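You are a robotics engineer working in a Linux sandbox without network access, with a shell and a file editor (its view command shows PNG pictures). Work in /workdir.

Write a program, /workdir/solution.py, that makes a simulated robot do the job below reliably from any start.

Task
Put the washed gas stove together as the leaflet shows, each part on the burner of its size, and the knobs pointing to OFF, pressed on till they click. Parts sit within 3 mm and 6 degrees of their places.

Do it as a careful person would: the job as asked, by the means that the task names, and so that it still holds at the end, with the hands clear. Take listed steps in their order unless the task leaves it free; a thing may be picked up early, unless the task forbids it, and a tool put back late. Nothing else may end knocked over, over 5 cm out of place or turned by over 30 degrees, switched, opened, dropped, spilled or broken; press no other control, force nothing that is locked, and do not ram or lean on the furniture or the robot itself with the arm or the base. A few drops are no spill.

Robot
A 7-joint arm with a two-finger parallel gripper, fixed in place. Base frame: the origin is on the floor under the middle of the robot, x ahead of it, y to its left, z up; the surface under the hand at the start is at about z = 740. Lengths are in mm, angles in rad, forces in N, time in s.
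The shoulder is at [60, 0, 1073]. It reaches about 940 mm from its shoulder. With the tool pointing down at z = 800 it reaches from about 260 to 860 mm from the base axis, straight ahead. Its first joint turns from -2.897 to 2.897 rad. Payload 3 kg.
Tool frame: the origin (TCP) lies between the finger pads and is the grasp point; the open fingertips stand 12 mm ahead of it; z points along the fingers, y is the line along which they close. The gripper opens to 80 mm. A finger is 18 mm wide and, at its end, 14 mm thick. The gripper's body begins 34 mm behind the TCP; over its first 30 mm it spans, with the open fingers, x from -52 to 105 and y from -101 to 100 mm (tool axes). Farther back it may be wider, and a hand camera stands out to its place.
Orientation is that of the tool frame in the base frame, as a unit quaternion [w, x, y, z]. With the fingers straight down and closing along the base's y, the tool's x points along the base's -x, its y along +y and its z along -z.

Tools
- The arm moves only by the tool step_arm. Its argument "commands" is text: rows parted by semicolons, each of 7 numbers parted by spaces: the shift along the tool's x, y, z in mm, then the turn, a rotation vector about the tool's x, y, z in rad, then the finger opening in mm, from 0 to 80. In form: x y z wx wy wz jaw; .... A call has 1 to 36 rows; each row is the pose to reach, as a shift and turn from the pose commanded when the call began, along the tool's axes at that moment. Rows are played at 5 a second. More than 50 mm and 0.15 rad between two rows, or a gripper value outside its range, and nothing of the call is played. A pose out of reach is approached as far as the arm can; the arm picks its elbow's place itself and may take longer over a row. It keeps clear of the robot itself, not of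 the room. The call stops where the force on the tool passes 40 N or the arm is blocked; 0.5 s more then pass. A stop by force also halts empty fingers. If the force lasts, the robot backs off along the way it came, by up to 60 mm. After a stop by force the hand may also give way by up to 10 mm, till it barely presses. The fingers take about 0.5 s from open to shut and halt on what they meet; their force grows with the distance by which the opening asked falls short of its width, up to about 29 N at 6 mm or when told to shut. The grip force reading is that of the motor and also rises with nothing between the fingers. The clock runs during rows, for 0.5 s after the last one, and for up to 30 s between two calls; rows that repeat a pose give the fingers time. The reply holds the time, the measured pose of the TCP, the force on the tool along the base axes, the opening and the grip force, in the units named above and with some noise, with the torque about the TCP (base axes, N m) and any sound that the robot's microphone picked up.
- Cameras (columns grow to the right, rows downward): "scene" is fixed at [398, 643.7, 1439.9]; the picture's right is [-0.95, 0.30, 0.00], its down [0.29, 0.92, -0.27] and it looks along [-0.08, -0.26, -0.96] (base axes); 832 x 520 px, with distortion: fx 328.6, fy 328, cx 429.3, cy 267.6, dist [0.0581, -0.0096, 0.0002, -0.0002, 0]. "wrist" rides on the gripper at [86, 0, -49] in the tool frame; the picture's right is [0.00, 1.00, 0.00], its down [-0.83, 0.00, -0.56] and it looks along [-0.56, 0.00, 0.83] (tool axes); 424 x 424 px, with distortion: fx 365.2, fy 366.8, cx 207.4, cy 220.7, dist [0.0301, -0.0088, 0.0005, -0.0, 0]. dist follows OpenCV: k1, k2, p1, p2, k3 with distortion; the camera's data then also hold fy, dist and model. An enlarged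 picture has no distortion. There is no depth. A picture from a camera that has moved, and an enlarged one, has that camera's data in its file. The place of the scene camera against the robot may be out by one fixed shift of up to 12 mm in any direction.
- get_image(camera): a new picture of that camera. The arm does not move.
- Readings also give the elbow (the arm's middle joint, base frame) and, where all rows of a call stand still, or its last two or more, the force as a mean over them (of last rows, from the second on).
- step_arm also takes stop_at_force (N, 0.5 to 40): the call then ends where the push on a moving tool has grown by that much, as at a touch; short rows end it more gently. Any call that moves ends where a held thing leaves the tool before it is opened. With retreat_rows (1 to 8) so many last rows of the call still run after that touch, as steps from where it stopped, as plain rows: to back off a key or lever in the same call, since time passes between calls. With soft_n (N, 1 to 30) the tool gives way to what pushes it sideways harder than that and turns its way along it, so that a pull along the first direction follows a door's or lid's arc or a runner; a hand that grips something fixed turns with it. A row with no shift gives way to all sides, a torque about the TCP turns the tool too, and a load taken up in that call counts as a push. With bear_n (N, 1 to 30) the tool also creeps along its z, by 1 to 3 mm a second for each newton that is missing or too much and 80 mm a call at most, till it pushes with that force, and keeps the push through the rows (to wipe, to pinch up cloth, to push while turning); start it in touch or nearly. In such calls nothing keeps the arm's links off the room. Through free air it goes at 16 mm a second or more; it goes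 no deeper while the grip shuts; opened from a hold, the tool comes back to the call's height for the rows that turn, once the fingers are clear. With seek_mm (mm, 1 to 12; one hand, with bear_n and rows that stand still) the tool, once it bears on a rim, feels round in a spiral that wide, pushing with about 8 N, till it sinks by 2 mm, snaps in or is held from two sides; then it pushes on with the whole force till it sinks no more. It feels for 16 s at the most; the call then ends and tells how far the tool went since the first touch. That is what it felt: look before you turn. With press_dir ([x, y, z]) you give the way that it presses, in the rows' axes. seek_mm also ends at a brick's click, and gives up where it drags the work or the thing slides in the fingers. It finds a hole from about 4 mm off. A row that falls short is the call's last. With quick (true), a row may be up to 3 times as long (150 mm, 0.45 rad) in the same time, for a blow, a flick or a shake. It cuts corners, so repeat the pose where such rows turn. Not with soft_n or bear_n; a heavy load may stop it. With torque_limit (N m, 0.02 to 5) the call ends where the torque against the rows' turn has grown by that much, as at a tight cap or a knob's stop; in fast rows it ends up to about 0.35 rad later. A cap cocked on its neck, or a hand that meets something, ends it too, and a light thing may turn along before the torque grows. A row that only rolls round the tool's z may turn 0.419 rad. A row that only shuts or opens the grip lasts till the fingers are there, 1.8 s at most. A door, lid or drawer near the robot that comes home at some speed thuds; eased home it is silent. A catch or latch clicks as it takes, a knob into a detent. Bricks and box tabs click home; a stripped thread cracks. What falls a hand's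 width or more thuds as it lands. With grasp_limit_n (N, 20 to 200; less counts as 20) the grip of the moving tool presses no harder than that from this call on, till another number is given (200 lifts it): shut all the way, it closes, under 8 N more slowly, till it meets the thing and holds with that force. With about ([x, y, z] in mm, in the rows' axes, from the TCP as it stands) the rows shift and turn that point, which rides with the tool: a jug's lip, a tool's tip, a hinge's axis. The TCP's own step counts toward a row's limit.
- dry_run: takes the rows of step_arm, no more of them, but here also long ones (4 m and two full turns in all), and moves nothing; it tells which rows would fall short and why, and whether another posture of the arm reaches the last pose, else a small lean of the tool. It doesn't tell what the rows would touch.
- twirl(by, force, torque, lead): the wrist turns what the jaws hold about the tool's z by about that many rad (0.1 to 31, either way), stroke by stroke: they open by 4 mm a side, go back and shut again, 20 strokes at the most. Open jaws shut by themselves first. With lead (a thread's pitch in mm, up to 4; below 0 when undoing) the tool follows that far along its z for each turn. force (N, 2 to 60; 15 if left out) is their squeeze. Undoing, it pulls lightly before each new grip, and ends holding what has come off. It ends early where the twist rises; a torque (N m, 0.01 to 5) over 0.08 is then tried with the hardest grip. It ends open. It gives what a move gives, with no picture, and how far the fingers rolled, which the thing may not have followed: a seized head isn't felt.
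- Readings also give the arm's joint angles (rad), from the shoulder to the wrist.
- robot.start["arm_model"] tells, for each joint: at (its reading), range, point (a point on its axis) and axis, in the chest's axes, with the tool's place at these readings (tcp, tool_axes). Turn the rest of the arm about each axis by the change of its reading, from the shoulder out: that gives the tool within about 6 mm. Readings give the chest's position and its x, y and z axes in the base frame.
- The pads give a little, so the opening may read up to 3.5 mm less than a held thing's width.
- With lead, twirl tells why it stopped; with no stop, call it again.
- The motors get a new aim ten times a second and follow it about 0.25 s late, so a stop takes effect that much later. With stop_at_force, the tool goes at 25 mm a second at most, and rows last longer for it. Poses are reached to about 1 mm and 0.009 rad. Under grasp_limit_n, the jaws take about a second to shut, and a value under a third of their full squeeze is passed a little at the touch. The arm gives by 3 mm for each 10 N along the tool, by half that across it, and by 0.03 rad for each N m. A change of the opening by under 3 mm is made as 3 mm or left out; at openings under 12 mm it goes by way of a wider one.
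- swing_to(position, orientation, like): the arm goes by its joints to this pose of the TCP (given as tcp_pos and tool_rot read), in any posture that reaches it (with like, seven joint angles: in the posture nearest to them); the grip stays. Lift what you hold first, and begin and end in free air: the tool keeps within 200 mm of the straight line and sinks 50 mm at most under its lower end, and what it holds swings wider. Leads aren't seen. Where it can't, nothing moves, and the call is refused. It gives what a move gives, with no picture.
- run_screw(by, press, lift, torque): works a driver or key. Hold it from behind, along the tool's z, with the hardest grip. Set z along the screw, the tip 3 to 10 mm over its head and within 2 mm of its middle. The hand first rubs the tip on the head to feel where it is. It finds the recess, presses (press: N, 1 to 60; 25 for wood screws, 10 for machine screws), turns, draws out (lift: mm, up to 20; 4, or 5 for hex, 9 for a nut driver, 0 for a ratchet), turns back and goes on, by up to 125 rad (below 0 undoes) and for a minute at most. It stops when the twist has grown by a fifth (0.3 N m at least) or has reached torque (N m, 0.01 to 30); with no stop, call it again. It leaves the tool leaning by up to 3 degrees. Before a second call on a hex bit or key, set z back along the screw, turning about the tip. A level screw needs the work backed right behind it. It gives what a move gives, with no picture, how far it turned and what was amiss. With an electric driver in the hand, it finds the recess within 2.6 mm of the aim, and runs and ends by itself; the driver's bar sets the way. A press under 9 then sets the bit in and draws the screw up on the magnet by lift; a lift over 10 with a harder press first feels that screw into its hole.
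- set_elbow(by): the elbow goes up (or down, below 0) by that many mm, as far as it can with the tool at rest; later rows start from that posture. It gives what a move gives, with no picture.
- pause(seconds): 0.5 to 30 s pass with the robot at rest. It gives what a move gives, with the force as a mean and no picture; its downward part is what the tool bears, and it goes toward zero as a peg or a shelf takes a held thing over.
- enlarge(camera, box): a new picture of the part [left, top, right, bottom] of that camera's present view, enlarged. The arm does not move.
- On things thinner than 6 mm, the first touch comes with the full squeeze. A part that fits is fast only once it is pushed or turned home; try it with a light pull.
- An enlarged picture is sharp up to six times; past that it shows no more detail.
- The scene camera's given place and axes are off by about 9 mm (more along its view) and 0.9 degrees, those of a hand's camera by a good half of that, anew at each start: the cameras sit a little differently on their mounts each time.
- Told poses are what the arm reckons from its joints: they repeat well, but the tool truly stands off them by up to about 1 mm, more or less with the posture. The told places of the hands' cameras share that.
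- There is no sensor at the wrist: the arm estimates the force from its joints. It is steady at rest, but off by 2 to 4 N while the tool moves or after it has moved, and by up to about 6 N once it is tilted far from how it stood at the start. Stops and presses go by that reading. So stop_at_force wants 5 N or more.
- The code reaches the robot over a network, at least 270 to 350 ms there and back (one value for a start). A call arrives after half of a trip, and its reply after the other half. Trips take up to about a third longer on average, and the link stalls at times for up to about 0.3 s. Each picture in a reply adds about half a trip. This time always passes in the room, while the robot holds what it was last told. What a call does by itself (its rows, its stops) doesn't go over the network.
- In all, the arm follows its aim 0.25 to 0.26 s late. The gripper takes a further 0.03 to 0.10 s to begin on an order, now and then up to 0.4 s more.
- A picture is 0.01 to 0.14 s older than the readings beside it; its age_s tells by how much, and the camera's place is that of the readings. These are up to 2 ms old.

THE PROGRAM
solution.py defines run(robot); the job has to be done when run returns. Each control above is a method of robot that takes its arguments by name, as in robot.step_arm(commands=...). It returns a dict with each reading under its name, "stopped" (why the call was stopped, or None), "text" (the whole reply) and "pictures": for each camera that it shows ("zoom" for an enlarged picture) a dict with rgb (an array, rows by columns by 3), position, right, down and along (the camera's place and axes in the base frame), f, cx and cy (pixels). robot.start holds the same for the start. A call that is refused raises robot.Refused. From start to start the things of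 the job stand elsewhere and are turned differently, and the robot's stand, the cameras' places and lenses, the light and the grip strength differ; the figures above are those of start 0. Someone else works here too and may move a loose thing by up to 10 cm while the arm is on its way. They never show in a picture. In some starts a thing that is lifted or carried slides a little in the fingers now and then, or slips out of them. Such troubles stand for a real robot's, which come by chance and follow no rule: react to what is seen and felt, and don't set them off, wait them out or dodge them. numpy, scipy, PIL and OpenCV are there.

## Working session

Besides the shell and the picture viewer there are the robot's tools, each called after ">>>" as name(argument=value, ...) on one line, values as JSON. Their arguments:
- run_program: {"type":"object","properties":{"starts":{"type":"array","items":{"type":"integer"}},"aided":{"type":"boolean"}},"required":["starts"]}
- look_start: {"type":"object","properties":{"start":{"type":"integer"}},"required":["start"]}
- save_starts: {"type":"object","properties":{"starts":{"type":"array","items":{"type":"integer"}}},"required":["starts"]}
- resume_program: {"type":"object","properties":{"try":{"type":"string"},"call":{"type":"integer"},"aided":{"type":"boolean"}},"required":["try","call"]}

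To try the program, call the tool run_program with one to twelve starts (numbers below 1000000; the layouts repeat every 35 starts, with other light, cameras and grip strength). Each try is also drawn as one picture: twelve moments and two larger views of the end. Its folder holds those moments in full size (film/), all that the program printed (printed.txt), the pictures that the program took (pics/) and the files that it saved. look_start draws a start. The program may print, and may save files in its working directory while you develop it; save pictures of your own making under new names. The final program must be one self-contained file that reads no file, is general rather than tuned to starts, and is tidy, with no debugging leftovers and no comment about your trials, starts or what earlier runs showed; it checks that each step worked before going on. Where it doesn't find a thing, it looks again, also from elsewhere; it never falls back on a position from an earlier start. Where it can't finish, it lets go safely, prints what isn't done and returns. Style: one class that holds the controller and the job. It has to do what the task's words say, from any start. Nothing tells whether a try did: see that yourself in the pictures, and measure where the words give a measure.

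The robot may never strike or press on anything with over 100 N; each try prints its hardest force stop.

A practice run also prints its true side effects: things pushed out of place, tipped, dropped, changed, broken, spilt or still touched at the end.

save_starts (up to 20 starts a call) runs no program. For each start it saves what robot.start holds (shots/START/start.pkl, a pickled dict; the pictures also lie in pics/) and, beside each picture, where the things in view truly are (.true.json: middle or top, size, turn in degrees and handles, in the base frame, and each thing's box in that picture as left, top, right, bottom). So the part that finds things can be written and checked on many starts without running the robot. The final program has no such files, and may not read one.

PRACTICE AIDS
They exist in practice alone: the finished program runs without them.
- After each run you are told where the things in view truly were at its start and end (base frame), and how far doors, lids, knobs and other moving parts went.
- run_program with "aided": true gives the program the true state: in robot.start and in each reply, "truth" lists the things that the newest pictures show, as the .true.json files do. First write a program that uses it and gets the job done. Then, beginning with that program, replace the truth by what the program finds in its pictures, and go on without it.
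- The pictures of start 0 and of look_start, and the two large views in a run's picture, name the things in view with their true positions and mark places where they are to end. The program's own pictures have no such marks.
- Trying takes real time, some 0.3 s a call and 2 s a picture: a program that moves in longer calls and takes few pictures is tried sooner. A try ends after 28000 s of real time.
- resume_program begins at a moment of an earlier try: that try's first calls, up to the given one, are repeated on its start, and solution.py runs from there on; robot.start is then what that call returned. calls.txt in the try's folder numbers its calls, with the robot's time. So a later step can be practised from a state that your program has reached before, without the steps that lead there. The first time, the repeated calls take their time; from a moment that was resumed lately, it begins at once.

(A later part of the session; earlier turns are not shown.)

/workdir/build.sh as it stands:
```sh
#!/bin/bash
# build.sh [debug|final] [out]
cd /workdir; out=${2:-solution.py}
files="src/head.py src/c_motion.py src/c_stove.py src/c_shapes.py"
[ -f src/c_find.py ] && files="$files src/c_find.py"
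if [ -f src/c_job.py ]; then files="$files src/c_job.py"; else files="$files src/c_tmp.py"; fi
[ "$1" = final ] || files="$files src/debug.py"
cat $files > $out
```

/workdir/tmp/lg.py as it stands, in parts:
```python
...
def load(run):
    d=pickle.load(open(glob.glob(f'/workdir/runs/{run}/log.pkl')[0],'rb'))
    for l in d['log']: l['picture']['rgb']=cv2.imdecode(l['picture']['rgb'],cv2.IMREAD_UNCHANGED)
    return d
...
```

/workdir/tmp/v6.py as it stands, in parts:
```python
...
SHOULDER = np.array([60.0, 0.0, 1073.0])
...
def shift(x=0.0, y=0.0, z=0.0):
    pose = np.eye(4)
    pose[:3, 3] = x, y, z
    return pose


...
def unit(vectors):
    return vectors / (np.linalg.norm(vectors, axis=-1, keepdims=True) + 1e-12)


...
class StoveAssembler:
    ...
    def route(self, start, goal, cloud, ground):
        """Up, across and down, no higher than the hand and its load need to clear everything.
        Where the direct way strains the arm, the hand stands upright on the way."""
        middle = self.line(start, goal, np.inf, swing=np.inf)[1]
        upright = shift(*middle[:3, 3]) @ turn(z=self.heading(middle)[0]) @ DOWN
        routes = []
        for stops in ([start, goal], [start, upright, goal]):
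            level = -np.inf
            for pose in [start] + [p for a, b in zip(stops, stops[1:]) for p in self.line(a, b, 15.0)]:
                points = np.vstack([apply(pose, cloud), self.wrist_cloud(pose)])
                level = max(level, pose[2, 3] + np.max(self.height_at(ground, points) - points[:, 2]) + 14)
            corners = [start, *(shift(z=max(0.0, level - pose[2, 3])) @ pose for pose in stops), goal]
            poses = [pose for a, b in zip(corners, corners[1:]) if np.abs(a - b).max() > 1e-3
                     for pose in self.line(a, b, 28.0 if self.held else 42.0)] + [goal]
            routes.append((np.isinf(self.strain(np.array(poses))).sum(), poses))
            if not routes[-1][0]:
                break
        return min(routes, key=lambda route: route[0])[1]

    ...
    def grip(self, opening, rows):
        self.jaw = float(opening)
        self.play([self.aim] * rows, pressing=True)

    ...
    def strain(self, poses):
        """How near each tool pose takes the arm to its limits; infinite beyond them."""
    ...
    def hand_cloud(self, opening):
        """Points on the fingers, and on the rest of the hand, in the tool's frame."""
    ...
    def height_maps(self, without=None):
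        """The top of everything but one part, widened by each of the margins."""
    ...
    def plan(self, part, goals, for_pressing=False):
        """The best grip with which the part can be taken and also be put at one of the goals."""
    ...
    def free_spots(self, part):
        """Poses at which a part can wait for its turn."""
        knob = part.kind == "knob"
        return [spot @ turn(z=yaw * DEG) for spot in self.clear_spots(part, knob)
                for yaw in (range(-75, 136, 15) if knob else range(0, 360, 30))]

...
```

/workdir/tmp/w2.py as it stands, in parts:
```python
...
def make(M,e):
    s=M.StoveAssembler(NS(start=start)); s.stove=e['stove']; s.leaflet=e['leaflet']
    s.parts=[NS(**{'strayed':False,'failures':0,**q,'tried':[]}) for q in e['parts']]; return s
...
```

```bash
cd /workdir && python - <<'E'
import pickle,numpy as np
np.set_printoptions(suppress=True,precision=2,linewidth=200)
for run,calls in (('062_start53',range(43,50)),('063_start88',[45,47,49,50,51,52,53,56,57,88,91,93,95,97])):
    L=pickle.load(open(f'runs/{run}/log.pkl','rb')); print(run)
    seen=set()
    for m in L['moves']:
        if m[0] in calls and m[0] not in seen: seen.add(m[0]); print(m[0],m[1][:3,3].round(),np.array(m[2]),np.round(m[3]))
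E
sed -n 48,53p runs/063_start88/calls.txt | tr '\n' ';'; echo; grep -v "  ! " runs/063_start88/diag.txt | grep -n "EXAMINE\|aside\|^== \|load pic" | cut -c1-70 | head -12;  grep -v "  ! " runs/063_start88/diag.txt | awk '/aside/{a=1} a&&/plan/{l=$0} a&&/still/{print l; a=0}'; grep "  ! " runs/063_start181/diag.txt | cut -c1-80
```

```text
062_start53
43 [ 157.  438. 1036.] [ 1.36 -0.14 -0.06  2.29  0.13  1.2   0.48] [  73.   36. 1397.]
45 [870. 187. 832.] [ 0.04  1.05  0.23  1.28 -0.4   0.3  -3.17] [ 373.   32. 1161.]
47 [893. 194. 793.] [ 0.07  1.23  0.23  1.04 -0.39  0.35 -3.19] [ 383.   42. 1102.]
49 [905. 197. 772.] [ 0.09  1.37  0.25  0.84 -0.38  0.41 -3.23] [ 382.   50. 1059.]
063_start88
45 [874. 186. 828.] [ 0.42  1.18 -0.35  0.95  0.42  0.8  -0.16] [ 366.  104. 1122.]
47 [864. 153. 850.] [ 0.27  1.05 -0.17  1.06  0.4   0.83 -0.79] [ 367.   70. 1158.]
49 [863. 158. 849.] [ 0.2   1.31 -0.12  0.55  0.26  1.24 -1.11] [ 382.   56. 1076.]
50 [863. 158. 849.] [ 0.2   1.31 -0.12  0.55  0.26  1.24 -1.11] [ 382.   56. 1076.]
51 [862. 158. 848.] [ 0.18  1.35 -0.06  0.47  0.2   1.28 -1.11] [ 382.   54. 1063.]
52 [862. 158. 849.] [ 0.18  1.33 -0.06  0.5   0.2   1.26 -1.11] [ 382.   55. 1069.]
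53 [861. 158. 848.] [ 0.18  1.35 -0.05  0.47  0.18  1.28 -1.13] [ 382.   55. 1063.]
56 [860. 158. 848.] [ 0.18  1.36 -0.03  0.45  0.15  1.3  -1.15] [ 382.   55. 1060.]
57 [860. 158. 849.] [ 0.18  1.33 -0.02  0.5   0.15  1.28 -1.15] [ 382.   55. 1069.]
88 [844. 162. 845.] [ 0.2   1.36  0.02  0.43 -0.04  1.38 -1.57] [ 379.   68. 1057.]
91 [844. 163. 843.] [ 0.19  1.32  0.03  0.52 -0.01  1.34 -1.45] [ 380.   65. 1073.]
93 [875. 186. 829.] [ 0.31  1.15 -0.15  0.95  0.18  0.77 -0.07] [ 370.   86. 1127.]
95 [863. 154. 851.] [ 0.14  1.04  0.04  1.07  0.16  0.8  -0.69] [ 371.   48. 1161.]
97 [864. 160. 847.] [ 0.14  1.32  0.09  0.53  0.05  1.23 -1.04] [ 382.   53. 1072.]
48 115.7 s get_image;49 119.6 s step_arm;50 120.7 s set_elbow;51 122.0 s step_arm;52 123.2 s set_elbow;53 124.4 s step_arm;
3:  EXAMINE knob [333. 163. -61.]
5:-- aside [333. 163. -61.]
18:  EXAMINE knob [333. 163. -62.]
20:-- aside [333. 163. -61.]
33:  EXAMINE knob [332. 164. -62.]
35:-- aside [333. 163. -61.]
49:  load pic 47 True w 33.8 q 0.95/0.95 off [-0.3  0.3 -0.3] [ 0.1 -0
50:  load pic 48 True w 33.8 q 0.96/0.96 off [ 0.2 -0.5 -0.1] [ 0.1 -0
52:== large drip dish large [535.  14. -58.] call 194
57:  load pic 51 True w 0.0 q 0.35/0.96 off [-4.3  1.6 -1.8] [-0.4  0.
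58:  load pic 52 True w 0.0 q 0.55/0.78 off [-5.3  3.9  4.8] [-1.9  5.
63:== small drip dish small [ 534. -141.  -58.] call 210
  plan c43.8 lean 32->48 w36 yaw 192->-53
  plan c2.2 lean 20->20 w11 yaw 26->69
  plan c1.6 lean 10->10 w36 yaw 87->84
   ! 280 glide glide ['heard: snap'] [259. 330. 838.]
   ! 301 glide glide ['heard: snap'] [379. 210. 839.]
   ! 337 glide glide ['heard: snap'] [500.  90. 837.]
```

```bash
cd /workdir && export OMP_NUM_THREADS=1; python - <<'E'
p='src/c_motion.py'; s=open(p).read()
s=s.replace('''        Where the direct way strains the arm, the hand stands upright on the way."""
''','''        Where the direct way strains the arm, the hand stands upright on the way, if need be
        drawn in towards the shoulder."""
''')
s=s.replace('''        routes = []
        for stops in ([start, goal], [start, upright, goal]):
''','''        away = (middle[:3, 3] - SHOULDER) * [1, 1, 0]
        drawn_in = shift(*unit(away) * min(0.0, 580 - np.linalg.norm(away))) @ upright
        routes = []
        for stops in ([start, goal], [start, upright, goal], [start, drawn_in, goal]):
''')
open(p,'w').write(s)
E
cp tmp/v6.py tmp/v6a.py; ./build.sh final tmp/v6.py; cat > tmp/w7.py <<'E'
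import sys; sys.path.insert(0,'tmp')
from w2 import *
import v6a
for run in ('063_start88','063_start228'):
    L=pickle.load(open(f'runs/{run}/log.pkl','rb')); e=L['log'][23]; i=min(range(12,15),key=lambda k:np.linalg.norm(e['parts'][k]['pose'][:2,3]-[909,196]))
    for M in (v6a,B):
        b=make(M,e); k=b.parts[i]; k.pose=L['log'][24]['parts'][i]['pose']; plan=b.plan(k,b.free_spots(k)); goal=k.pose@plan.grip.pose@B.shift(z=-70)
        R=np.array(b.route(e['tool'],goal,np.vstack(b.hand_cloud(80)),b.height_maps()[0]))
        print(run,M.__name__,len(R),'infeasible',np.isinf(b.strain(R)).sum(),'nearest',np.linalg.norm(R[:,:2,3]-[60,0],axis=1).min().round(),'top',R[:,2,3].max().round())
E
python tmp/w7.py; ./build.sh debug && python -c "import solution"
```

```text
063_start88 v6a 40 infeasible 20 nearest 818.0 top 850.0
063_start88 v6 45 infeasible 0 nearest 580.0 top 855.0
063_start228 v6a 39 infeasible 20 nearest 819.0 top 850.0
063_start228 v6 45 infeasible 0 nearest 580.0 top 855.0
```

>>> run_program(starts=[228,88,123], aided=true)

```text
start 228: the program ran to its end; ended at 944 s after 353 calls; force stops 0; side effects: none; picture: runs/064_start228/film.png
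truly, at the start (base frame, mm): gas stove middle [536.0, 293.0, 782.0], turned -45.0 degrees; large drip dish middle [945.0, -54.0, 754.0], turned -45.0 degrees; large burner crown middle [329.0, 654.0, 758.0], turned -45.0 degrees; large burner cap middle [838.0, 11.0, 755.0], turned -45.0 degrees; pan support middle [85.0, 594.0, 775.0], turned -45.0 degrees; small drip dish middle [836.0, -164.0, 754.0], turned -45.0 degrees; small burner crown middle [138.0, 477.0, 758.0], turned -45.0 degrees; small burner cap middle [827.0, 120.0, 755.0], turned -45.0 degrees; pan support middle [262.0, 537.0, 775.0], turned -30.0 degrees; medium drip dish middle [696.0, -73.0, 754.0], turned 106.0 degrees; medium burner crown middle [187.0, 385.0, 758.0], turned 135.0 degrees; medium burner cap middle [764.0, 71.0, 755.0], turned -45.0 degrees; pan support middle [205.0, 714.0, 775.0], turned -15.0 degrees; stove knob middle [385.0, 591.0, 761.0], turned -45.0 degrees; stove knob middle [909.0, 196.0, 758.0], turned -55.0 degrees; stove knob middle [887.0, 74.0, 761.0], turned -60.0 degrees
truly, at the end (base frame, mm): gas stove middle [536.0, 293.0, 782.0], turned -45.0 degrees; large drip dish middle [433.0, 432.0, 812.0], turned -39.0 degrees; large burner crown middle [434.0, 431.0, 826.0], turned -60.0 degrees; large burner cap middle [434.0, 430.0, 837.0], turned 60.0 degrees; pan support middle [434.0, 431.0, 833.0], turned -135.0 degrees; small drip dish middle [555.0, 311.0, 812.0], turned 51.0 degrees; small burner crown middle [554.0, 311.0, 826.0], turned 0.0 degrees; small burner cap middle [555.0, 310.0, 837.0], turned -89.0 degrees; pan support middle [555.0, 311.0, 833.0], turned -45.0 degrees; medium drip dish middle [676.0, 192.0, 812.0], turned 63.0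 degrees; medium burner crown middle [676.0, 191.0, 826.0], turned 0.0 degrees; medium burner cap middle [676.0, 192.0, 837.0], turned -89.0 degrees; pan support middle [676.0, 192.0, 833.0], turned -135.0 degrees; stove knob middle [463.0, 219.0, 823.0], turned -44.0 degrees; stove knob middle [342.0, 338.0, 823.0], turned -44.0 degrees; stove leaflet middle [763.0, 519.0, 873.0], turned -38.0 degrees
 The stove is put together. examine, aside x3
 calls 353 pics 117 sim 944.1 cpu 63

start 88: the program ran to its end; ended at 953 s after 355 calls; force stops 0; side effects: none; picture: runs/064_start88/film.png
truly, at the start (base frame, mm): gas stove middle [536.0, 293.0, 782.0], turned -45.0 degrees; large drip dish middle [945.0, -54.0, 754.0], turned -45.0 degrees; large burner crown middle [329.0, 654.0, 758.0], turned -45.0 degrees; large burner cap middle [838.0, 11.0, 755.0], turned -45.0 degrees; pan support middle [85.0, 594.0, 775.0], turned -45.0 degrees; small drip dish middle [836.0, -164.0, 754.0], turned -45.0 degrees; small burner crown middle [138.0, 477.0, 758.0], turned -45.0 degrees; small burner cap middle [827.0, 120.0, 755.0], turned -45.0 degrees; pan support middle [262.0, 537.0, 775.0], turned -30.0 degrees; medium drip dish middle [696.0, -74.0, 754.0], turned 106.0 degrees; medium burner crown middle [187.0, 385.0, 758.0], turned 135.0 degrees; medium burner cap middle [764.0, 71.0, 755.0], turned -45.0 degrees; pan support middle [205.0, 714.0, 775.0], turned -15.0 degrees; stove knob middle [385.0, 590.0, 761.0], turned -45.0 degrees; stove knob middle [909.0, 196.0, 758.0], turned -55.0 degrees; stove knob middle [887.0, 74.0, 761.0], turned -60.0 degrees
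truly, at the end (base frame, mm): gas stove middle [536.0, 293.0, 782.0], turned -45.0 degrees; large drip dish middle [433.0, 431.0, 812.0], turned -54.0 degrees; large burner crown middle [434.0, 430.0, 826.0], turned -59.0 degrees; large burner cap middle [434.0, 430.0, 837.0], turned 58.0 degrees; pan support middle [434.0, 431.0, 833.0], turned -134.0 degrees; small drip dish middle [555.0, 311.0, 812.0], turned 51.0 degrees; small burner crown middle [554.0, 311.0, 826.0], turned -120.0 degrees; small burner cap middle [555.0, 311.0, 837.0], turned -89.0 degrees; pan support middle [555.0, 311.0, 833.0], turned -45.0 degrees; medium drip dish middle [677.0, 193.0, 812.0], turned 57.0 degrees; medium burner crown middle [676.0, 191.0, 826.0], turned 26.0 degrees; medium burner cap middle [676.0, 191.0, 837.0], turned -89.0 degrees; pan support middle [677.0, 192.0, 833.0], turned -135.0 degrees; stove knob middle [584.0, 99.0, 823.0], turned -44.0 degrees; stove knob middle [463.0, 218.0, 823.0], turned -45.0 degrees; stove knob middle [342.0, 338.0, 823.0], turned -45.0 degrees
 The stove is put together. examine, aside x3
 calls 355 pics 116 sim 953.1 cpu 61

start 123: the program ran to its end; ended at 957 s after 358 calls; force stops 0; side effects: none; picture: runs/064_start123/film.png
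truly, at the start (base frame, mm): gas stove middle [536.0, 293.0, 782.0], turned -45.0 degrees; large drip dish middle [945.0, -54.0, 754.0], turned -45.0 degrees; large burner crown middle [329.0, 654.0, 758.0], turned -45.0 degrees; large burner cap middle [838.0, 11.0, 755.0], turned -45.0 degrees; pan support middle [85.0, 594.0, 775.0], turned -45.0 degrees; small drip dish middle [836.0, -164.0, 754.0], turned -45.0 degrees; small burner crown middle [138.0, 477.0, 758.0], turned -45.0 degrees; small burner cap middle [827.0, 120.0, 755.0], turned -45.0 degrees; pan support middle [262.0, 537.0, 775.0], turned -30.0 degrees; medium drip dish middle [696.0, -74.0, 754.0], turned 106.0 degrees; medium burner crown middle [187.0, 385.0, 758.0], turned 135.0 degrees; medium burner cap middle [764.0, 71.0, 755.0], turned -45.0 degrees; pan support middle [205.0, 714.0, 775.0], turned -15.0 degrees; stove knob middle [385.0, 590.0, 761.0], turned -45.0 degrees; stove knob middle [909.0, 196.0, 758.0], turned -55.0 degrees; stove knob middle [887.0, 74.0, 761.0], turned -60.0 degrees
truly, at the end (base frame, mm): gas stove middle [536.0, 293.0, 782.0], turned -45.0 degrees; large drip dish middle [433.0, 431.0, 812.0], turned -53.0 degrees; large burner crown middle [434.0, 430.0, 826.0], turned -59.0 degrees; large burner cap middle [434.0, 430.0, 837.0], turned 60.0 degrees; pan support middle [434.0, 431.0, 833.0], turned -134.0 degrees; small drip dish middle [556.0, 311.0, 812.0], turned 51.0 degrees; small burner crown middle [555.0, 310.0, 826.0], turned -120.0 degrees; small burner cap middle [555.0, 311.0, 837.0], turned -74.0 degrees; pan support middle [675.0, 191.0, 833.0], turned -134.0 degrees; medium drip dish middle [676.0, 192.0, 812.0], turned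 60.0 degrees; medium burner crown middle [676.0, 192.0, 826.0], turned 151.0 degrees; medium burner cap middle [676.0, 192.0, 837.0], turned -89.0 degrees; pan support middle [555.0, 311.0, 833.0], turned -44.0 degrees; stove knob middle [463.0, 218.0, 823.0], turned -44.0 degrees; stove knob middle [936.0, 244.0, 753.0], turned -91.0 degrees; stove knob middle [342.0, 338.0, 823.0], turned -45.0 degrees
 Not done: knob examine x9, lookfor knob, aside x9, room knob x7, FAIL knob x7
 calls 358 pics 127 sim 956.7 cpu 78
```

```bash
cd /workdir && cp tmp/final_v5.py solution.py && rm -rf src_bak_c10b && cp -r src src_bak_c10b && sed -n 3,17p runs/064_start123/diag.txt | cut -c1-170; python - <<'E'
import pickle,numpy as np
np.set_printoptions(suppress=True,precision=2,linewidth=200)
L=pickle.load(open('runs/064_start123/log.pkl','rb'))
for m in L['moves']:
    if 48<=m[0]<=62: print(m[0],m[1][:3,3].round(),m[4],m[5],str(m[6])[:40])
for e in L['log'][23:30]:
    t=[t for t in e['truth'] if 'knob' in t['name'] and t['centre'][0]>800 and t['centre'][1]>120]
    print(e['call'],e['tag'][:24],[(np.round(q['centre']).tolist(),q['tilt']) for q in t])
E
```

```text
  EXAMINE knob [333. 162. -61.]
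  locate pic 23 q 0.21 moved [ 2.4  3.8 -0. ] vs truth [-24.4 -43.5   5.5] tilt 20.0/0 dyaw 32.7
  LOOKFOR knob pic 24
  locate pic 25 q 0.91 moved [ 0.6  0.3 -0.4] vs truth [0.4 1.4 0.6] tilt 0.0/0 dyaw 0.8
  found [318. 221. -66.] vs truth [0.3 1.3 0.7] tilt 0.0/0 dyaw 0.7
== large drip dish large [535.  15. -58.] call 52
  plan c5.7 lean 22->22 w0 yaw 110->35
  locate pic 26 q 0.88 moved [-0.8  0.   0.1] vs truth [0.6 0.2 0.6] tilt 0.1/0 dyaw 0.0
  still pic 27 True q 0.94 
  load pic 28 True w 0.0 q 0.30/0.92 off [-5.9  1.6 -2.1] [-0.1  0.3  0.1] vs truth [ 0.6 -0.1  0.9] tilt 0.5/2 dyaw 0.0
  load pic 29 True w 0.0 q 0.95/0.95 off [-5.9  1.5 -2.4] [0.2 0.7 0.1] vs truth [ 0.1 -0.3  1.8] tilt 0.6/2 dyaw 0.0
    put err [-0.6 -0.1  3. ] entry [-0.2 -0.7] F [-2.3, -0.8, -0.9] w 0.0
  locate pic 30 q 0.76 moved [-0.5  0.4 -0.2] vs truth [0.1 0.2 0.5] tilt 0.2/0 dyaw 0.0
  misplacement [ 0.6 -0.2  0.2  0. ]
  SEATED vs truth [ 0.7 -0.2  0.7] tilt 0.0/0 dyaw 0.0
49 [810. 172. 973.] [0.2, -0.1, -1.5] 80.0 None
51 [859. 166. 890.] [-1.5, -0.4, -0.9] 80.0 None
53 [869. -50. 832.] [-0.4, -0.8, -2.2] 14.0 None
55 [879. -62. 792.] [-2.0, 0.2, -2.6] 14.0 None
57 [885. -70. 767.] [-0.3, -0.3, -0.9] 14.0 None
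58 [886. -70. 768.] [0.1, 0.0, -0.6] 0.0 None
59 [885. -70. 805.] [0.6, -0.3, -3.6] 0.0 None
61 [372. 424. 860.] [-0.4, 0.5, -2.5] 0.0 None
48 look_at<examine<examine< [([936.0, 244.0, 753.0], 0)]
50 look_at<look_for<look_fo [([936.0, 244.0, 753.0], 0)]
52 look_at<look_for<look_fo [([936.0, 244.0, 753.0], 0)]
54 approach<take<install<in [([936.0, 244.0, 753.0], 0)]
56 still_there<still_there< [([936.0, 244.0, 753.0], 0)]
60 check_load<check_load<ta [([936.0, 244.0, 753.0], 0)]
62 check_load<check_load<ca [([936.0, 244.0, 753.0], 0)]
```

```bash
cd /workdir && md5sum solution.py tmp/final_v5.py tmp/v6.py && cat build.sh && ls src && wc -l src/* tmp/v6.py
```

```text
ad29d49bd3eb25de8f24956a10bf6aa4  solution.py
ad29d49bd3eb25de8f24956a10bf6aa4  tmp/final_v5.py
10255a83835e860fd423c2cb5d3d751d  tmp/v6.py
#!/bin/bash
# build.sh [debug|final] [out]
cd /workdir; out=${2:-solution.py}
files="src/head.py src/c_motion.py src/c_stove.py src/c_shapes.py"
[ -f src/c_find.py ] && files="$files src/c_find.py"
if [ -f src/c_job.py ]; then files="$files src/c_job.py"; else files="$files src/c_tmp.py"; fi
[ "$1" = final ] || files="$files src/debug.py"
cat $files > $out
c_find.py
c_job.py
c_motion.py
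c_shapes.py
c_stove.py
c_tmp.py
debug.py
exp1.py
exp2.py
exp3.py
exp4.py
exp5.py
exp6.py
head.py
   332 src/c_find.py
   486 src/c_job.py
   264 src/c_motion.py
   187 src/c_shapes.py
   182 src/c_stove.py
    14 src/c_tmp.py
   115 src/debug.py
    36 src/exp1.py
    32 src/exp2.py
    26 src/exp3.py
    25 src/exp4.py
    12 src/exp5.py
    26 src/exp6.py
   104 src/head.py
  1555 tmp/v6.py
  3396 total
```

```bash
cd /workdir && diff tmp/final_v5.py tmp/v6.py; cat tmp/chk58.py; cat tmp/w2.py; ls runs | tail -20
```

```text
55a56,60
> # Rings round the axis of the wrist's bend: across the forearm, along it, and along that axis.
> WRIST_HOUSING = np.array([(radius * np.cos(angle), radius * np.sin(angle) - back, out)
>                           for radius, back, out in ((50, 0, -45), (52, 0, -15), (52, 0, 20), (52, 0, 55), (50, 0, 80),
>                                                     (48, 0, 100), (45, 0, 115), (30, 0, 130), (35, 70, 115))
>                           for angle in np.arange(0, 360, 12) * DEG])
177c182,183
<         Where the direct way strains the arm, the hand stands upright on the way."""
---
>         Where the direct way strains the arm, the hand stands upright on the way, if need be
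>         drawn in towards the shoulder."""
179a186,187
>         away = (middle[:3, 3] - SHOULDER) * [1, 1, 0]
>         drawn_in = shift(*unit(away) * min(0.0, 580 - np.linalg.norm(away))) @ upright
181c189
<         for stops in ([start, goal], [start, upright, goal]):
---
>         for stops in ([start, goal], [start, upright, goal], [start, drawn_in, goal]):
184c192
<                 points = apply(pose, cloud)
---
>                 points = np.vstack([apply(pose, cloud), self.wrist_cloud(pose)])
235,237c243,246
<     def strain(poses):
<         """How near each tool pose takes the arm to its limits; infinite beyond them."""
<         along, facing = poses[:, :3, 2], -poses[:, :3, 0]
---
>     def arm_at(poses):
>         """For tool poses, with the elbow up: the wrist's place from the shoulder, the direction in
>         which the last joint stands off from it, and that of the forearm."""
>         along = poses[:, :3, 2]
246,249c255,263
<             outward = unit(wrist * [1, 1, 0])
<             forearm = outward * np.cos(slope) + [0, 0, 1] * np.sin(slope)
<         under = outward * np.sin(slope) - [0, 0, 1] * np.cos(slope)
<         twist = np.arctan2(np.abs(np.sum(np.cross(forearm, under) * along, 1)), np.sum(under * along, 1))
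---
>             forearm = unit(wrist * [1, 1, 0]) * np.cos(slope) + [0, 0, 1] * np.sin(slope)
>         return wrist, offset, forearm
> 
>     def strain(self, poses):
>         """How near each tool pose takes the arm to its limits; infinite beyond them."""
>         along, facing = poses[:, :3, 2], -poses[:, :3, 0]
>         wrist, offset, forearm = self.arm_at(poses)
>         span, level = np.linalg.norm(wrist, axis=1), unit(np.cross([0, 0, 1], wrist))
>         twist = np.arctan2(np.abs(np.sum(level * along, 1)), np.sum(np.cross(level, forearm) * along, 1))
256a271,276
>     def wrist_cloud(self, pose):
>         """Points on the forearm's end, which bulges to one side and hangs low at a long reach."""
>         wrist, offset, forearm = (vectors[0] for vectors in self.arm_at(pose[None]))
>         side = np.cross(offset, pose[:3, 2])
>         return SHOULDER + wrist + WRIST_HOUSING @ np.array([np.cross(forearm, side), forearm, side])
> 
325c345,346
<         """How near the hand comes to other things on its way down to a pose."""
---
>         """How near the hand and the wrist come to other things on the way down to a pose. The
>         wrist, whose posture the arm chooses itself, is given more room."""
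327c348,350
<         for heights, (margin, _, cost) in zip(maps, MARGINS):
---
>         wrist = self.wrist_cloud(pose)
>         gaps = [np.min(wrist[:, 2] - self.height_at(heights, wrist)) for heights in maps]
>         for heights, gap, (margin, _, cost) in zip(maps, gaps, MARGINS):
329c352
<             if (np.all(fingers[:, 2] > self.height_at(heights, fingers) - 0.3)
---
>             if (gap > 16 and np.all(fingers[:, 2] > self.height_at(heights, fingers) - 0.3)
331c354
<                 return cost
---
>                 return cost + max(0.0, 32 - gaps[0]) / 6
1205,1206c1228,1230
<         """A slow move that gives up only at a touch that is felt again and again."""
<         return any(self.glide(goal, 1.0, stop_at_force=force) for force in (8, 9))
---
>         """A slow move that gives up at a touch that the hand feels twice, or the arm once."""
>         return self.glide(goal, 1.0, stop_at_force=8) or (
>             "leant" not in self.reply["text"] and self.glide(goal, 1.0, stop_at_force=9))
1417a1442,1462
>     def examine(self, part):
>         """Measures a loose part from close by and from two sides, as a grip at the limit of reach or
>         of room is a matter of millimetres."""
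>         views = [self.look_at(part.pose[:3, 3], 150 + self.radius(part), 30, yaw) for yaw in (-20, 70)]
>         pose, quality = self.locate(part, part.pose, views)
>         if quality > GOOD_FIT:
>             part.pose = pose
>         else:
>             self.look_for(part, part.pose[:3, 3])
> 
>     def effort_later(self, knob):
>         """What it will cost to take a knob once the burners are assembled."""
>         others = self.parts[:-3]
>         present = [part.pose for part in others]
>         for part, burner in zip(others, cycle(BURNERS)):
>             part.pose = self.seat(part, burner)
>         effort = min(self.effort(knob, self.seats(knob, "small"), True), self.effort(knob, self.free_spots(knob)))
>         for part, pose in zip(others, present):
>             part.pose = pose
>         return effort
> 
1420,1431c1465,1471
<         others, knobs = self.parts[:-3], self.parts[-3:]
<         for knob in knobs:
<             if knob.pose is None:
<                 continue
<             lying = [part.pose for part in others]
<             for part, burner in zip(others, cycle(BURNERS)):
<                 part.pose = self.seat(part, burner)
<             later = min(self.effort(knob, self.seats(knob, "small"), True), self.effort(knob, self.free_spots(knob)))
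<             for part, pose in zip(others, lying):
<                 part.pose = pose
<             if later > 6 and self.effort(knob, self.free_spots(knob)) < later - 2:
<                 self.set_aside(knob)
---
>         for knob in self.parts[-3:]:
>             for _ in range(3):
>                 if knob.pose is None or self.effort_later(knob) <= 6:
>                     break
>                 self.examine(knob)
>                 if self.effort(knob, self.free_spots(knob)) >= self.effort_later(knob) - 2 or self.set_aside(knob):
>                     break
1443c1483,1485
<             self.make_room(part, goals)
---
>             self.examine(part)
>             if self.plan(part, goals) is None:
>                 self.make_room(part, goals)
1462c1504
<     def install_all(self):
---
>     def install_all(self, kinds):
1465c1507
<         while loose := self.loose_parts():
---
>         while loose := [part for part in self.loose_parts() if part.kind in kinds]:
1492a1535,1536
>         self.install_all(SIZED)
>         self.rescue_knobs()
1494c1538
<             self.install_all()
---
>             self.install_all(KINDS)
src=open('tmp/chk41.py').read()
import numpy as np
D={
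216:((453,283,-45),[(351,422),(350,421),(350,421),(471,301),(472,301),(471,301),(591,182),(592,181),(592,180)],[(471,301,-135),(591,181,-135),(351,422,45)],[(379,209,-45),(259,329,-45),(499,89,-45)]),
217:((470,-70,-90),[(497,100),(496,99),(496,100),(497,-71),(497,-70),(496,-71),(497,-240),(496,-240),(495,-240)],[(497,-71,-180),(497,-241,180),(496,100,0)],[(366,-70,-90),(366,-240,-90),(366,100,-90)]),
218:((411,305,-45),[(309,444),(308,443),(308,442),(430,324),(430,324),(430,324),(552,204),(551,204),(551,204)],[(430,324,-134),(551,204,-134),(309,443,46)],[(338,231,-44),(459,112,-45),(217,350,-44)]),
219:((488,78,-90),[(516,249),(516,248),(515,248),(515,77),(514,79),(514,79),(514,-92),(513,-92),(513,-93)],[(515,248,179),(515,78,-91),(513,-91,0)],[(385,249,-90),(383,-91,-91),(384,79,-90)]),
220:((401,370,-45),[(301,511),(300,510),(300,510),(420,390),(419,388),(419,389),(539,268),(539,268),(539,267)],[(420,388,45),(539,267,-135),(301,510,45)],[(208,418,-45),(327,297,-45),(446,176,-46)]),
221:((417,318,-45),[(315,458),(315,456),(315,457),(435,338),(435,336),(436,337),(556,217),(556,217),(555,218)],[(436,338,-135),(556,218,-135),(315,458,45)],[(344,245,-45),(223,365,-45),(464,125,-45)]),
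222:((417,389,-45),[(316,527),(316,528),(316,528),(436,408),(436,407),(436,407),(556,287),(556,287),(557,286)],[(316,527,-135),(556,287,-135),(436,407,46)],[(223,436,-45),(464,195,-45),(344,315,-45)]),
223:((470,-170,-90),[(497,0),(497,0),(496,0),(496,-170),(496,-170),(496,-170),(497,-340),(496,-340),(496,-340)],[(497,-171,-180),(496,-340,-180),(497,1,-90)],[(366,0,-90),(366,-340,-90),(366,-170,-90)]),
224:((470,80,-90),[(496,250),(496,250),(496,251),(497,81),(496,80),(496,81),(496,-90),(496,-91),(497,-91)],[(496,79,0),(497,-91,-90),(497,250,0)],[(366,250,-90),(366,-90,-90),(366,80,-90)]),
225:((470,80,-90),[(495,252),(496,250),(496,251),(497,81),(496,80),(495,81),(496,-89),(496,-90),(496,-90)],[(496,-89,-1),(497,80,-90),(495,250,0)],[(366,250,-90),(366,80,-90),(366,-90,-89)]),
226:((453,283,-45),[(351,422),(351,422),(351,422),(471,301),(471,301),(472,301),(592,181),(592,181),(591,181)],[(471,302,-135),(590,181,-45),(351,422,45)],[(379,209,-45),(259,329,-45),(499,89,-45)]),
227:((417,318,-45),[(317,456),(315,457),(315,457),(436,337),(435,337),(436,337),(557,216),(556,217),(556,217)],[(436,337,-135),(556,216,-135),(316,457,45)],[(464,124,-44),(344,245,-45),(223,365,-45)]),
}
exec(src[src.index('for s,((x'):].replace('k[2]','k[-1]'))
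import sys,pickle,numpy as np,warnings,time
from types import SimpleNamespace as NS
warnings.simplefilter('ignore')
sys.path.insert(0,'tmp')
import final_v5 as A, v6 as B
start=pickle.load(open('shots/0/start.pkl','rb'))
def make(M,e):
    s=M.StoveAssembler(NS(start=start)); s.stove=e['stove']; s.leaflet=e['leaflet']
    s.parts=[NS(**{'strayed':False,'failures':0,**q,'tried':[]}) for q in e['parts']]; return s
def info(s,b,part,plan):
    if plan is None: return 'NONE'
    T=part.pose@plan.grip.pose; W=b.wrist_cloud(T); h=b.height_maps(b.parts[[q is part for q in s.parts].index(True)])[-1]
    return 'c%.1f lean %.0f gap %.0f'%(plan.cost,np.degrees(np.arccos(-T[2,2])),(W[:,2]-b.height_at(h,W)).min())
if __name__=='__main__':
    rows=pickle.load(open('tmp/fa.pkl','rb')); runs=sorted({r[0] for r in rows if r[2]<885 and r[0]>='020'})
    for run in runs:
        L=pickle.load(open(f'runs/{run}/log.pkl','rb')); calls=[r[1] for r in rows if r[0]==run and r[2]<885]; done=set()
        for e in L['log']:
            if 'still_there' not in e['tag'] or not any(0<c-e['call']<3 for c in calls): continue
            a,b=make(A,e),make(B,e)
            i=min((k for k,q in enumerate(a.parts) if q.pose is not None and not q.burner),key=lambda k:np.linalg.norm((a.parts[k].pose-e['tool']@A.shift(z=26))[:3,3]))
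            if i in done: continue
            done.add(i); out=[]
            for s in (a,b):
                p=s.parts[i]
                if s.overturned(p,p.pose): goals=s.righting_poses(p,180 if p.pose[2,2]<-.5 else 90)
                else: goals=s.free_spots(p) if p.kind=='knob' else s.seats(p,p.size or 'small')
                out.append(info(s,b,p,s.plan(p,goals)))
            print(run,e['call'],a.parts[i].kind,'|',out[0],'|','same' if out[0]==out[1] else out[1],flush=True)
059_start232
059_start233
059_start234
059_start235
059_start236
059_start237
059_start238
060_start228
061_start228
062_start181
062_start228
062_start53
062_start62
063_start181
063_start193
063_start228
063_start88
064_start123
064_start228
064_start88
```

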